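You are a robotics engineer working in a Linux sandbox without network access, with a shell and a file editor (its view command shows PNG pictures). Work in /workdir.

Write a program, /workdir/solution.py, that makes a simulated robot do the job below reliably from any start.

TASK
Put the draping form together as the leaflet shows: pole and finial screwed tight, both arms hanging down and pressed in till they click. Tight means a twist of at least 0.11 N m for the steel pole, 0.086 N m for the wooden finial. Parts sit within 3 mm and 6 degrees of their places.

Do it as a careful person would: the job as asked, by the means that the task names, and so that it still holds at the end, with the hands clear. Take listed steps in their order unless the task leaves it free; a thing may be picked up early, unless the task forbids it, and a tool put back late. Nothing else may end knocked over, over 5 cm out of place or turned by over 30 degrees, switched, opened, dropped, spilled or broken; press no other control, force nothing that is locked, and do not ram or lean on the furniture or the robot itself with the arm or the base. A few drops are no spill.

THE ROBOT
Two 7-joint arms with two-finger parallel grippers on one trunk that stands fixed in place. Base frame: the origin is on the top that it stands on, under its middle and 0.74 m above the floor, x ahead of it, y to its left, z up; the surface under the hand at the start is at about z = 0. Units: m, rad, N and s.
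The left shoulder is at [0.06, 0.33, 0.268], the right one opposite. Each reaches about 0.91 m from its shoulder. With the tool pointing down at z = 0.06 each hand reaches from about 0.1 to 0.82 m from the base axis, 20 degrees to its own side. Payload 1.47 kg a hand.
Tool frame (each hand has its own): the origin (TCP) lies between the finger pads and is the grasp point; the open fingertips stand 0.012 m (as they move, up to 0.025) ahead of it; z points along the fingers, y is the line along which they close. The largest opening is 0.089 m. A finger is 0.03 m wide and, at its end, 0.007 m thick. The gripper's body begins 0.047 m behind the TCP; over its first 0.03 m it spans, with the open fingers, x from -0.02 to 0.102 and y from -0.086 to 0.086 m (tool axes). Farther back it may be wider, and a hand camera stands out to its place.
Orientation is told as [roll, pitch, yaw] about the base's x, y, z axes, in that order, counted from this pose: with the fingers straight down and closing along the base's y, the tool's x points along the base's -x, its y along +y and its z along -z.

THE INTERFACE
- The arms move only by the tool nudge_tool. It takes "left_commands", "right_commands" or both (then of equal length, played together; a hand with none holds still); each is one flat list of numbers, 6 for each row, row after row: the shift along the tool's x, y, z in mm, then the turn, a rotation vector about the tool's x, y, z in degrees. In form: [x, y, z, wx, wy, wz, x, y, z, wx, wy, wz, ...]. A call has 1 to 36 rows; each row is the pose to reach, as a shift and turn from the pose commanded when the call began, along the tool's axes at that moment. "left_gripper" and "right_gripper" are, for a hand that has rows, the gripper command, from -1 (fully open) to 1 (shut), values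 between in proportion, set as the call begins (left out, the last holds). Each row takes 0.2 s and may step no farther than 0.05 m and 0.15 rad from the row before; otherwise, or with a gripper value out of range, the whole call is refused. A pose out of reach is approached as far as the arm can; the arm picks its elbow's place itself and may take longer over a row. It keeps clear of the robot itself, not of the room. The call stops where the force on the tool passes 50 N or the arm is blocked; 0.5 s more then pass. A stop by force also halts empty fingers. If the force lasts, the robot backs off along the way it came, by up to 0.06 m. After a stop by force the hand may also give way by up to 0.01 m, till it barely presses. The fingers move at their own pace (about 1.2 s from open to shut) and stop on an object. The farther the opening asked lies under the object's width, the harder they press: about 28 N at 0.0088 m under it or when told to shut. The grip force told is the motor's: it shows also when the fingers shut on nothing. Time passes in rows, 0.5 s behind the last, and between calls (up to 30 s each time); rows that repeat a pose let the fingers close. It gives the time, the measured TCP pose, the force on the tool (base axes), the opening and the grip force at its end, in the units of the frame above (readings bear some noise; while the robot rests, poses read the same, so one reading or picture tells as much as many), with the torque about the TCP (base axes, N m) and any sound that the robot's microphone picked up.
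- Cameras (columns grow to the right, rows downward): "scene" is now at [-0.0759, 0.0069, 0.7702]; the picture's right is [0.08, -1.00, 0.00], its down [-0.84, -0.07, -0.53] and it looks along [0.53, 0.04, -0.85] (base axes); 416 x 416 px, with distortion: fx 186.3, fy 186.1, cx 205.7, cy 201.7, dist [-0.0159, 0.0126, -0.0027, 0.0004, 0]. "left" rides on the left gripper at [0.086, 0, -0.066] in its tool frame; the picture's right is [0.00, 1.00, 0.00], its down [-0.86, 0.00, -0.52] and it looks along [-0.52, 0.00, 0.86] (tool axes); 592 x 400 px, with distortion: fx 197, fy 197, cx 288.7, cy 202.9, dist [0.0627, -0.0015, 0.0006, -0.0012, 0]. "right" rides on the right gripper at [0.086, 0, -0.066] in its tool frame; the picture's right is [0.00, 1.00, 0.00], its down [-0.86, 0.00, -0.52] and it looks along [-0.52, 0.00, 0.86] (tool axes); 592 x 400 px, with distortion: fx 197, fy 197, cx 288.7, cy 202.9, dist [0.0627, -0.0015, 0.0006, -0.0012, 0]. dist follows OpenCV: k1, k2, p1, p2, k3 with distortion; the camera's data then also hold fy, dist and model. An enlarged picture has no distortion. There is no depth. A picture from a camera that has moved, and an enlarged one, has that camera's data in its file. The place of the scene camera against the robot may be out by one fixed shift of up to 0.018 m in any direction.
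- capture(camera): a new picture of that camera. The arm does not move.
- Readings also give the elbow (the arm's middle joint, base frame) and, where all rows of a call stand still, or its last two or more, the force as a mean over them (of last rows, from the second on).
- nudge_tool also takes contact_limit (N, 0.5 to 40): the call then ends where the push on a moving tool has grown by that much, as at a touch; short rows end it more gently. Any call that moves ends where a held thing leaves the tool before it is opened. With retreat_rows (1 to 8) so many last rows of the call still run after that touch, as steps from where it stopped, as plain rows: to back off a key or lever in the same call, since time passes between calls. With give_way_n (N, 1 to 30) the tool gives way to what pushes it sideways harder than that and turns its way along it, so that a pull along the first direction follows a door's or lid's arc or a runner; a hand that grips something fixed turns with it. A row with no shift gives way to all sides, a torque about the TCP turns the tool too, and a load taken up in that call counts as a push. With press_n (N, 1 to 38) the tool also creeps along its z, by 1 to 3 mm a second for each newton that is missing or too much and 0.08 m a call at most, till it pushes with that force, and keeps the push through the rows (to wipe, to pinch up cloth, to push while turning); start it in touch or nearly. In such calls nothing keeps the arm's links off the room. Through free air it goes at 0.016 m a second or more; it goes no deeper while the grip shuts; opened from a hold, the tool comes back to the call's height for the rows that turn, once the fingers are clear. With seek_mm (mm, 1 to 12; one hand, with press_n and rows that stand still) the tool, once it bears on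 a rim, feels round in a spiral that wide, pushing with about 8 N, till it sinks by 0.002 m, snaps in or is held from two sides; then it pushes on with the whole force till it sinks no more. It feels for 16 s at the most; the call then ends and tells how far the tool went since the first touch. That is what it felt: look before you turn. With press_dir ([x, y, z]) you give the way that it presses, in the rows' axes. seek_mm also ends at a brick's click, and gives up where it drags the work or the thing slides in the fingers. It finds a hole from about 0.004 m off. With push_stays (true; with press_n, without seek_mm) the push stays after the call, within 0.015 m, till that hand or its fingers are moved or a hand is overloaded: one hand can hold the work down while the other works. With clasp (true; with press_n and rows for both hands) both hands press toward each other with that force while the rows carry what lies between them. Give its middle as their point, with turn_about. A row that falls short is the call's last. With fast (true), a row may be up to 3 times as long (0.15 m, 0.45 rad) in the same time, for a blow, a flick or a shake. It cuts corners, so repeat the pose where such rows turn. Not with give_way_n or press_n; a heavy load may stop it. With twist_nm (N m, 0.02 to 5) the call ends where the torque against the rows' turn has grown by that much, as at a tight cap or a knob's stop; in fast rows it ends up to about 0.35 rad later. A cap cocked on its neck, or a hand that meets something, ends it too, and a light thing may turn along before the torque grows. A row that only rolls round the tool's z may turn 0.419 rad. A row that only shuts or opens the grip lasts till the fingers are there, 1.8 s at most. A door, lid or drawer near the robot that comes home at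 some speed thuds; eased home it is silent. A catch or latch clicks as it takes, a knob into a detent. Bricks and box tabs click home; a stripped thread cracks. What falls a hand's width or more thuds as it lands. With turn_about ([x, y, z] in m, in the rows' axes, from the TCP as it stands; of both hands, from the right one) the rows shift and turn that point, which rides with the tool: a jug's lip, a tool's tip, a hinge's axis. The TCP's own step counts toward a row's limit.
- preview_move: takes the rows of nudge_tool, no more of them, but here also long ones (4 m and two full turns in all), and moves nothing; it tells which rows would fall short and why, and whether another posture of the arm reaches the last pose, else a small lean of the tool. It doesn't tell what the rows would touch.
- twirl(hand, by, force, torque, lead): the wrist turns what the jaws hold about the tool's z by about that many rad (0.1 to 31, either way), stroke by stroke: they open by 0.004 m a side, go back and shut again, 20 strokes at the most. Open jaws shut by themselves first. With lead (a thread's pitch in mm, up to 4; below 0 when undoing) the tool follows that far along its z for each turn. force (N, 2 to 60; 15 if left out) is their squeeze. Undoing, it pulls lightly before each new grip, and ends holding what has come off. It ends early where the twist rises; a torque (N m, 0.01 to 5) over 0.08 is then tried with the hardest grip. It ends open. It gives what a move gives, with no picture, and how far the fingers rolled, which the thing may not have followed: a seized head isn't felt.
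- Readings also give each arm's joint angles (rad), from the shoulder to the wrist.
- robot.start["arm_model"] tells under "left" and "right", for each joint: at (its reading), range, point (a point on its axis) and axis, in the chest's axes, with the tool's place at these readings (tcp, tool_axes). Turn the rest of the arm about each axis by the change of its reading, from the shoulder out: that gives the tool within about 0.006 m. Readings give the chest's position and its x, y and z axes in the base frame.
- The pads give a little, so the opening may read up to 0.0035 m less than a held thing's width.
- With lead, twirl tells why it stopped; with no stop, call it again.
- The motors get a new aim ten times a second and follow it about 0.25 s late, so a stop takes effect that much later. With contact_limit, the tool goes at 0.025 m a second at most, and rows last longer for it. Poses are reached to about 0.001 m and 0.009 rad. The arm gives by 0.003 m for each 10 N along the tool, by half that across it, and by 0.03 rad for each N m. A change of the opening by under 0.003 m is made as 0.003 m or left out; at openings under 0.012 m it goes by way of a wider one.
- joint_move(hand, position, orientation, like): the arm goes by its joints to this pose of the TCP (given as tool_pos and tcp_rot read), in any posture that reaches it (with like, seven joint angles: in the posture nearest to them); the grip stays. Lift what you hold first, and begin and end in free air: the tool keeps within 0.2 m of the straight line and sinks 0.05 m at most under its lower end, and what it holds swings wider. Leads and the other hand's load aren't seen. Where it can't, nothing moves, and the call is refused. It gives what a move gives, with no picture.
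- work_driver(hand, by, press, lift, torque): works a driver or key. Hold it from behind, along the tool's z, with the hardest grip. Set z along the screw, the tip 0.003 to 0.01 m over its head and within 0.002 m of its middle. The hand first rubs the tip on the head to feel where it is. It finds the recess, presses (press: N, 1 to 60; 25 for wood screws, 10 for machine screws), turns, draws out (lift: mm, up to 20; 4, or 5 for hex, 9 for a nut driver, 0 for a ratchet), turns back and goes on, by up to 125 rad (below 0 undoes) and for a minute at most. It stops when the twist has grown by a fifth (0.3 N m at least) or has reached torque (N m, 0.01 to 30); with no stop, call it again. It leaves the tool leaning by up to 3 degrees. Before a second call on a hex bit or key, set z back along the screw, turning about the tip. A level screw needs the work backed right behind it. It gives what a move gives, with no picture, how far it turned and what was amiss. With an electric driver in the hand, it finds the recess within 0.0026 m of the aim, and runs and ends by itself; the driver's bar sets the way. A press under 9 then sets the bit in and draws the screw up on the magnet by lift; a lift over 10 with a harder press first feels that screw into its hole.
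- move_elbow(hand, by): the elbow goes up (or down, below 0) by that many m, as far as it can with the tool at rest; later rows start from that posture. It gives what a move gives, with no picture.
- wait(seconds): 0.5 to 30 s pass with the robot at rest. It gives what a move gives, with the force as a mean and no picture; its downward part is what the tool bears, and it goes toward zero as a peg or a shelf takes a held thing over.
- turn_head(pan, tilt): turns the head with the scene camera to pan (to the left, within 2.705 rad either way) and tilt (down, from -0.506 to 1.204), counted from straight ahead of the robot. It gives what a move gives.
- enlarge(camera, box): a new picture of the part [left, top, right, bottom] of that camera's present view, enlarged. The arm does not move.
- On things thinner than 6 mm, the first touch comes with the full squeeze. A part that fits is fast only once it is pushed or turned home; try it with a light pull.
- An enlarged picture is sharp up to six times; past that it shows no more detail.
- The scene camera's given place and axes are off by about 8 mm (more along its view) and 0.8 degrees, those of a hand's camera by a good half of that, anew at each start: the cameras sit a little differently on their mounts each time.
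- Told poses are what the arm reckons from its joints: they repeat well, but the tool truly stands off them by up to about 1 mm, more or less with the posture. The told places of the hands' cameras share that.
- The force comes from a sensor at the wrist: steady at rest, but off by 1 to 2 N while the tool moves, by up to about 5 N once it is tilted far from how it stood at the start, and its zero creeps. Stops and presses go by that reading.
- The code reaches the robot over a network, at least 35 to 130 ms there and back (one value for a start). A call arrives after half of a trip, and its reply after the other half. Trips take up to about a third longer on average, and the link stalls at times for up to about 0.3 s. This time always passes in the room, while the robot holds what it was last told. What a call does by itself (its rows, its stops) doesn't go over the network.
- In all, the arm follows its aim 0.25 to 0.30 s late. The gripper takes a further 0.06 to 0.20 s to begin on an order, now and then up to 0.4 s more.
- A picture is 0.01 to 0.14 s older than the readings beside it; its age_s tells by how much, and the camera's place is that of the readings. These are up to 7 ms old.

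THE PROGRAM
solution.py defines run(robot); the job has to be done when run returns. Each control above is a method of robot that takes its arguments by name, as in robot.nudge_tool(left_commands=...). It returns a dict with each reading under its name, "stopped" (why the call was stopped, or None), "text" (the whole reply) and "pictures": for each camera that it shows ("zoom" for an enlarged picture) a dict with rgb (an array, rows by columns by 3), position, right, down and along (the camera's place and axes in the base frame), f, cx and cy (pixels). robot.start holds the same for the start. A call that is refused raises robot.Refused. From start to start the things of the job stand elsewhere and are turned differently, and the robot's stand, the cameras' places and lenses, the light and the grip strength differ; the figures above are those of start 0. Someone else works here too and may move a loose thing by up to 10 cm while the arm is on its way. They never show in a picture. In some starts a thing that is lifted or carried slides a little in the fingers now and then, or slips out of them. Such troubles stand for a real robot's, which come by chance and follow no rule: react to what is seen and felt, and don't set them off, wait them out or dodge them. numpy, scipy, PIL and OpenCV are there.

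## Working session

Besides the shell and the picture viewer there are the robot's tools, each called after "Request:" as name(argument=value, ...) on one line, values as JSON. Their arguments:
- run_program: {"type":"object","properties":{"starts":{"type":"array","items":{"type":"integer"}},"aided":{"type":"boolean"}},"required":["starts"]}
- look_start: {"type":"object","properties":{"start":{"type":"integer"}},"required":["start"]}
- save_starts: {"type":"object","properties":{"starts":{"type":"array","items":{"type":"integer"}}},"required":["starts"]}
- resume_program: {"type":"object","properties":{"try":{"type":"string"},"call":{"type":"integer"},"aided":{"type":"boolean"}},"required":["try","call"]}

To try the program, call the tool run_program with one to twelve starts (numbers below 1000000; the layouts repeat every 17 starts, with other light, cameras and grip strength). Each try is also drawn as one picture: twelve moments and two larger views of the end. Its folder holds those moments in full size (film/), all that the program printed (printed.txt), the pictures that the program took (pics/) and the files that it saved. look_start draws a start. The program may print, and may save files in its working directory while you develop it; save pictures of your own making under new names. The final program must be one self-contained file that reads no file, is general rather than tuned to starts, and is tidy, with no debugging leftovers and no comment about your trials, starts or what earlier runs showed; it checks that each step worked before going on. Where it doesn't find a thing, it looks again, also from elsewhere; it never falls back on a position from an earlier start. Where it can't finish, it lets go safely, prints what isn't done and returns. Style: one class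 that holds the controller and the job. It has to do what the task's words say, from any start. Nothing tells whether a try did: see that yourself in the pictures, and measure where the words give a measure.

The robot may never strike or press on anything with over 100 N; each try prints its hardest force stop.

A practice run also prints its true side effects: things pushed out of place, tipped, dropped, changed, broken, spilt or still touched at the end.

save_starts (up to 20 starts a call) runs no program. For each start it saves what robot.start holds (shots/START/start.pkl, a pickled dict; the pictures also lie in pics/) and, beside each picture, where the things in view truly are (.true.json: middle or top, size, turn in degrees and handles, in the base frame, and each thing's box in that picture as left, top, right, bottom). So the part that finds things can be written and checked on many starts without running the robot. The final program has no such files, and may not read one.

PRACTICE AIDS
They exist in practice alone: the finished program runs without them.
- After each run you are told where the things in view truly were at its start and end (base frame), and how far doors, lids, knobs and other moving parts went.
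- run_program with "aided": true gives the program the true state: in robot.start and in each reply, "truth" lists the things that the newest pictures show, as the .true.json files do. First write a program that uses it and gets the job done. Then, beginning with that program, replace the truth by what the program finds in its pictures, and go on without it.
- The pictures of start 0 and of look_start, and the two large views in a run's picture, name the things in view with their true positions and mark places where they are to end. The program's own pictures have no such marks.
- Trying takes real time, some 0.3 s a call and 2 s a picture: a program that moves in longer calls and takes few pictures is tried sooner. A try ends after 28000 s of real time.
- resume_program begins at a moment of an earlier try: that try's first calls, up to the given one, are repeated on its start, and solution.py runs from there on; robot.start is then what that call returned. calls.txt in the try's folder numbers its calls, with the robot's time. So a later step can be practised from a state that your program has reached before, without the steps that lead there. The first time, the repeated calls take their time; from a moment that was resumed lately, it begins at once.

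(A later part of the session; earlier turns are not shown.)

Request:
run_program(starts=[133,134,135,136,137])

```text
start 133: the program ran to its end; ended at 1932 s after 1021 calls; force stops 0; side effects: none; picture: runs/071_start133/film.png
truly, at the start (base frame, m): cast iron foot middle [0.355, -0.089, 0.022], turned 45.0 degrees; ring pincushion middle [0.33, 0.06, 0.012], turned -41.0 degrees; skirt cage middle [0.245, 0.161, 0.039], turned -49.0 degrees; linen torso middle [0.562, -0.181, 0.131], turned -49.0 degrees; neck plate middle [0.214, -0.176, 0.005], turned 151.0 degrees; steel pole middle [0.173, 0.006, 0.119], turned -82.0 degrees; wooden finial middle [0.171, 0.071, 0.015], turned 5.0 degrees; padded arm middle [0.464, -0.459, 0.016], turned 80.0 degrees; padded arm middle [0.358, -0.345, 0.016], turned 113.0 degrees; draping form leaflet middle [0.505, 0.246, 0.133], turned -69.0 degrees
truly, at the end (base frame, m): cast iron foot middle [0.367, -0.178, 0.022], turned 39.0 degrees; ring pincushion middle [0.367, -0.179, 0.058], turned 26.0 degrees; skirt cage middle [0.367, -0.178, 0.131], turned 20.0 degrees; linen torso middle [0.365, -0.178, 0.302], turned -109.0 degrees; neck plate middle [0.366, -0.179, 0.42], turned 82.0 degrees; steel pole middle [0.367, -0.178, 0.133], turned -94.0 degrees; wooden finial middle [0.366, -0.179, 0.445], turned -53.0 degrees; padded arm middle [0.341, -0.249, 0.28], turned -19.0 degrees; padded arm middle [0.392, -0.108, 0.281], turned 161.0 degrees
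finding the parts: the left camera could not be checked against the foot
the neck plate: the plate slipped out of the fingers
the finial: the finial was out of reach
the second arm: the arm 2 is out of reach
The draping form is put together.

start 134: the program ran to its end; ended at 1701 s after 939 calls; force stops 0; side effects: none; picture: runs/071_start134/film.png
truly, at the start (base frame, m): cast iron foot middle [0.364, -0.08, 0.022], turned 131.0 degrees; ring pincushion middle [0.296, 0.087, 0.012], turned -165.0 degrees; skirt cage middle [0.222, 0.196, 0.039], turned -37.0 degrees; linen torso middle [0.598, -0.102, 0.131], turned -141.0 degrees; neck plate middle [0.426, 0.083, 0.005], turned -93.0 degrees; steel pole middle [0.129, 0.027, 0.119], turned -45.0 degrees; wooden finial middle [0.497, 0.017, 0.015], turned -47.0 degrees; padded arm middle [0.455, -0.405, 0.016], turned 77.0 degrees; padded arm middle [0.396, -0.223, 0.016], turned 129.0 degrees; draping form leaflet middle [0.434, 0.37, 0.133], turned -60.0 degrees; peg block middle [0.15, 0.005, 0.015], turned -45.0 degrees
truly, at the end (base frame, m): cast iron foot middle [0.363, -0.08, 0.022], turned 128.0 degrees; ring pincushion middle [0.363, -0.079, 0.058], turned -136.0 degrees; skirt cage middle [0.363, -0.08, 0.131], turned 45.0 degrees; linen torso middle [0.362, -0.079, 0.302], turned -123.0 degrees; neck plate middle [0.363, -0.08, 0.42], turned 132.0 degrees; wooden finial middle [0.362, -0.079, 0.445], turned -170.0 degrees; padded arm middle [0.403, -0.016, 0.28], turned 147.0 degrees; padded arm middle [0.32, -0.141, 0.281], turned -33.0 degrees
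the finial: the finial was out of reach
The draping form is put together.

start 135: the program ran to its end; ended at 1772 s after 931 calls; force stops 0; side effects: none; picture: runs/071_start135/film.png
truly, at the start (base frame, m): cast iron foot middle [0.171, 0.086, 0.022], turned 73.0 degrees; ring pincushion middle [0.406, 0.254, 0.012], turned -150.0 degrees; skirt cage middle [0.485, 0.423, 0.039], turned -121.0 degrees; linen torso middle [0.431, -0.05, 0.131], turned 28.0 degrees; neck plate middle [0.189, 0.252, 0.005], turned 15.0 degrees; steel pole middle [0.303, 0.401, 0.119], turned -103.0 degrees; wooden finial middle [0.198, 0.253, 0.022], turned 92.0 degrees; padded arm middle [0.149, -0.123, 0.016], turned 95.0 degrees; padded arm middle [0.339, -0.168, 0.016], turned 83.0 degrees; peg block middle [0.297, 0.372, 0.015], turned -103.0 degrees; draping form leaflet middle [0.698, 0.316, 0.133], turned -112.0 degrees
truly, at the end (base frame, m): cast iron foot middle [0.175, 0.087, 0.022], turned 66.0 degrees; ring pincushion middle [0.176, 0.087, 0.058], turned 118.0 degrees; skirt cage middle [0.175, 0.087, 0.131], turned 11.0 degrees; linen torso middle [0.176, 0.086, 0.302], turned 39.0 degrees; neck plate middle [0.175, 0.086, 0.42], turned 54.0 degrees; steel pole middle [0.175, 0.087, 0.133], turned 175.0 degrees; wooden finial middle [0.175, 0.087, 0.445], turned 171.0 degrees; padded arm middle [0.232, 0.137, 0.281], turned 129.0 degrees; padded arm middle [0.117, 0.04, 0.28], turned -51.0 degrees
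setting the torso straight: the torso still leans
The draping form is put together.

start 136: the program ran to its end; ended at 1592 s after 838 calls; force stops 0; side effects: none; picture: runs/071_start136/film.png
truly, at the start (base frame, m): cast iron foot middle [0.277, -0.034, 0.022], turned -37.0 degrees; ring pincushion middle [0.385, 0.065, 0.012], turned -106.0 degrees; skirt cage middle [0.24, 0.32, 0.039], turned -46.0 degrees; linen torso middle [0.459, -0.081, 0.131], turned -43.0 degrees; neck plate middle [0.354, -0.226, 0.005], turned 175.0 degrees; steel pole middle [0.187, 0.171, 0.119], turned -70.0 degrees; wooden finial middle [0.177, 0.022, 0.013], turned -39.0 degrees; padded arm middle [0.564, -0.344, 0.016], turned 143.0 degrees; padded arm middle [0.511, -0.183, 0.016], turned 138.0 degrees; draping form leaflet middle [0.475, 0.361, 0.133], turned -72.0 degrees; peg block middle [0.197, 0.143, 0.015], turned -70.0 degrees
truly, at the end (base frame, m): cast iron foot middle [0.278, -0.034, 0.022], turned -38.0 degrees; ring pincushion middle [0.278, -0.034, 0.058], turned -135.0 degrees; skirt cage middle [0.278, -0.034, 0.131], turned -109.0 degrees; linen torso middle [0.278, -0.035, 0.302], turned -109.0 degrees; neck plate middle [0.278, -0.036, 0.42], turned 111.0 degrees; wooden finial middle [0.278, -0.036, 0.445], turned -113.0 degrees; padded arm middle [0.253, -0.106, 0.28], turned -19.0 degrees; padded arm middle [0.301, 0.037, 0.281], turned 161.0 degrees
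The draping form is put together.

start 137: the program ran to its end; ended at 2137 s after 1215 calls; force stops 0; side effects: none; picture: runs/071_start137/film.png
truly, at the start (base frame, m): cast iron foot middle [0.283, 0.123, 0.022], turned -177.0 degrees; ring pincushion middle [0.409, 0.193, 0.012], turned -77.0 degrees; skirt cage middle [0.401, 0.407, 0.039], turned -98.0 degrees; linen torso middle [0.264, -0.075, 0.131], turned -119.0 degrees; neck plate middle [0.123, -0.035, 0.005], turned -103.0 degrees; steel pole middle [0.244, 0.361, 0.119], turned -116.0 degrees; wooden finial middle [0.144, 0.079, 0.015], turned 69.0 degrees; padded arm middle [0.212, -0.294, 0.016], turned 100.0 degrees; padded arm middle [0.089, -0.169, 0.016], turned 78.0 degrees; peg block middle [0.231, 0.334, 0.015], turned -116.0 degrees; draping form leaflet middle [0.628, 0.2, 0.133], turned -114.0 degrees
truly, at the end (base frame, m): cast iron foot middle [0.329, 0.049, 0.022], turned 179.0 degrees; ring pincushion middle [0.329, 0.05, 0.058], turned -109.0 degrees; skirt cage middle [0.329, 0.049, 0.131], turned 122.0 degrees; linen torso middle [0.328, 0.05, 0.302], turned -80.0 degrees; neck plate middle [0.33, 0.051, 0.42], turned -61.0 degrees; steel pole middle [0.329, 0.049, 0.133], turned -136.0 degrees; wooden finial middle [0.33, 0.051, 0.445], turned 76.0 degrees; padded arm middle [0.346, -0.024, 0.281], turned 10.0 degrees; padded arm middle [0.317, 0.124, 0.28], turned -170.0 degrees
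finding the parts: the left camera could not be checked against the foot
screwing the pole on: the pole was out of reach
screwing the pole on: the pole is out of reach
screwing the pole on: the pole was out of reach
screwing the pole on: the pole was out of reach
the first arm: arm 1 sits askew in the fingers
the first arm: the arm 1 slipped out of the fingers
The draping form is put together.
```

```bash
cd /workdir && cmp solution.py /tmp/final_071.py && echo same && ls runs | tail -6
```

```text
same
070_start131
071_start133
071_start134
071_start135
071_start136
071_start137
```

View /workdir/runs/071_start137/film.png

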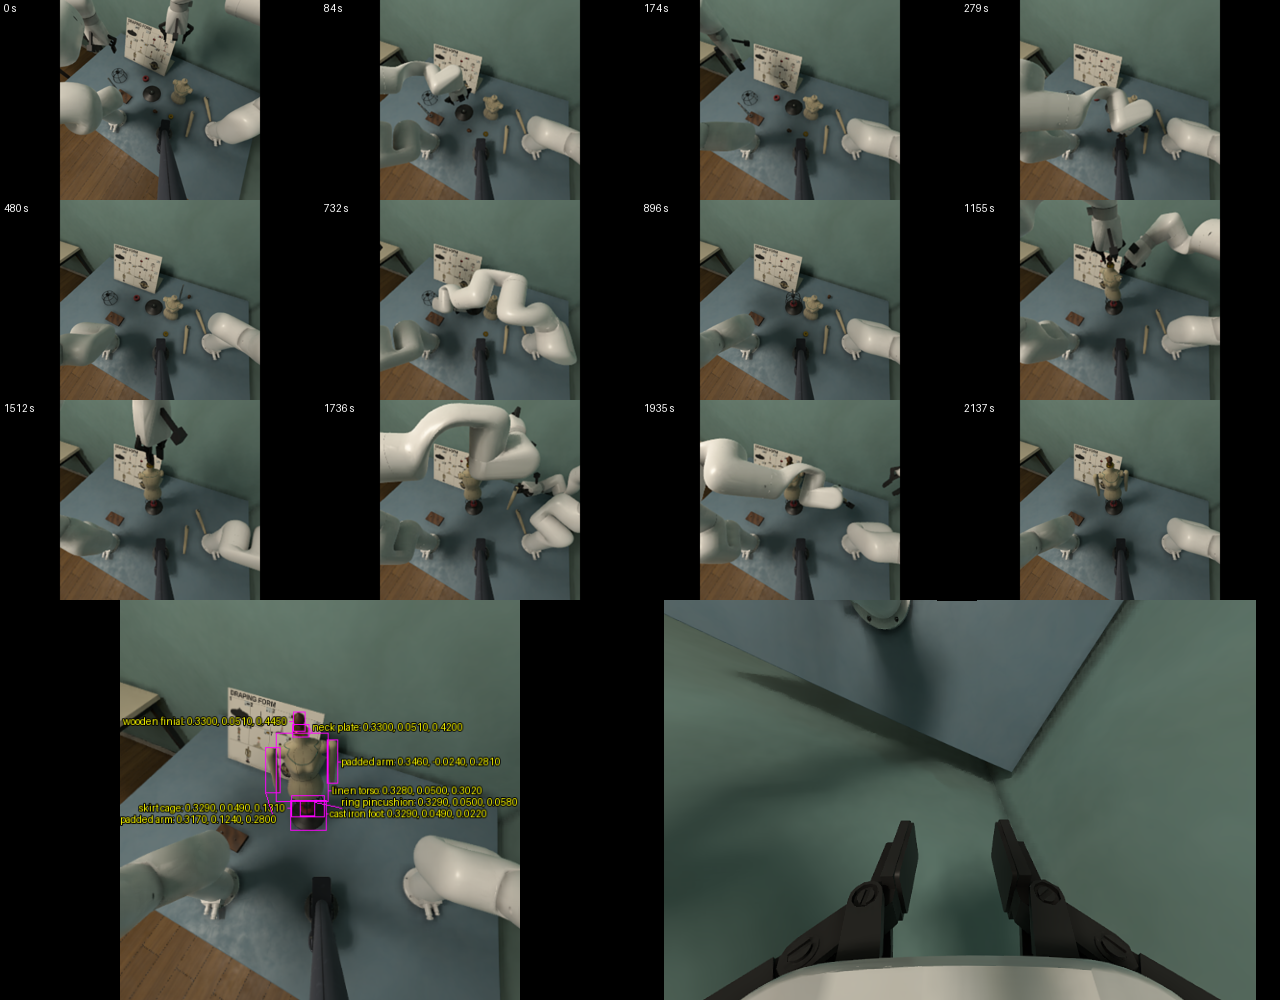

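View /workdir/runs/071_start133/film.png

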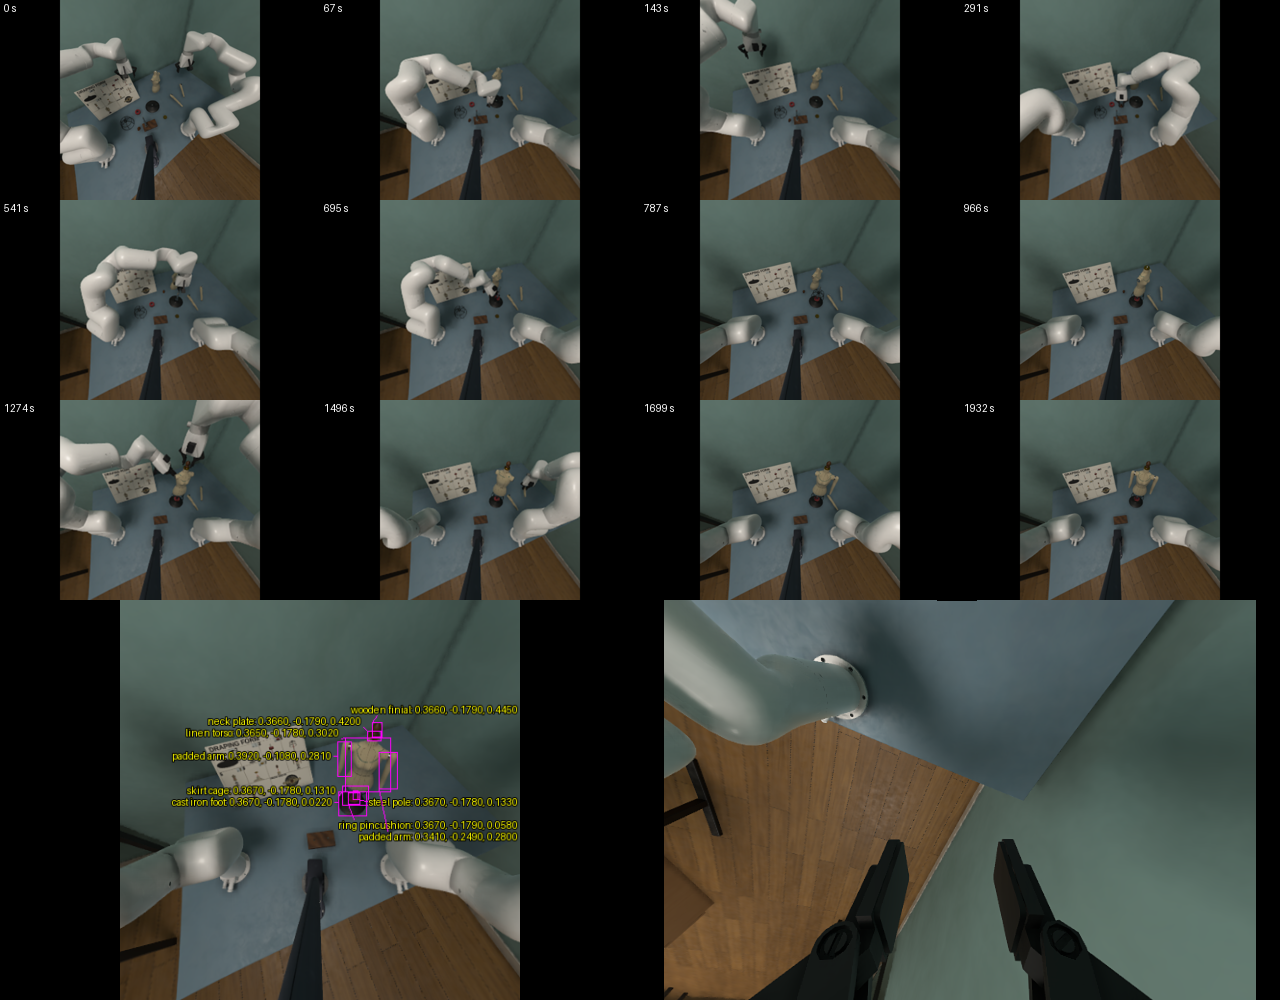

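```bash
cd /workdir && grep -nE "^(import|from) |^class |^def run" solution.py; echo "--- file access / debug leftovers:"; grep -nE "open\(|pickle|truth|imwrite|imread|self\.note|self\.mark|traceback|TODO" solution.py; echo "--- prints:"; grep -n "print(" solution.py; python3 -c "compile(open('solution.py').read(),'solution.py','exec'); print('compiles')"; cmp solution.py /tmp/final_071.py && echo "unchanged since the last run"
```

```text
2:from types import SimpleNamespace
4:import cv2
5:import numpy as np
6:from scipy import ndimage
7:from scipy.spatial.transform import Rotation
337:class Setback(Exception):
341:class DrapingFormJob:
2770:def run(robot):
--- file access / debug leftovers:
--- prints:
2740:                print(f'{label}: {setback}')
2754:                print('Not done: ' + ', '.join(label for label, _ in steps[index:]))
2757:            print('The draping form is put together.')
2767:                print(f'withdrawing: {setback}')
compiles
unchanged since the last run
```

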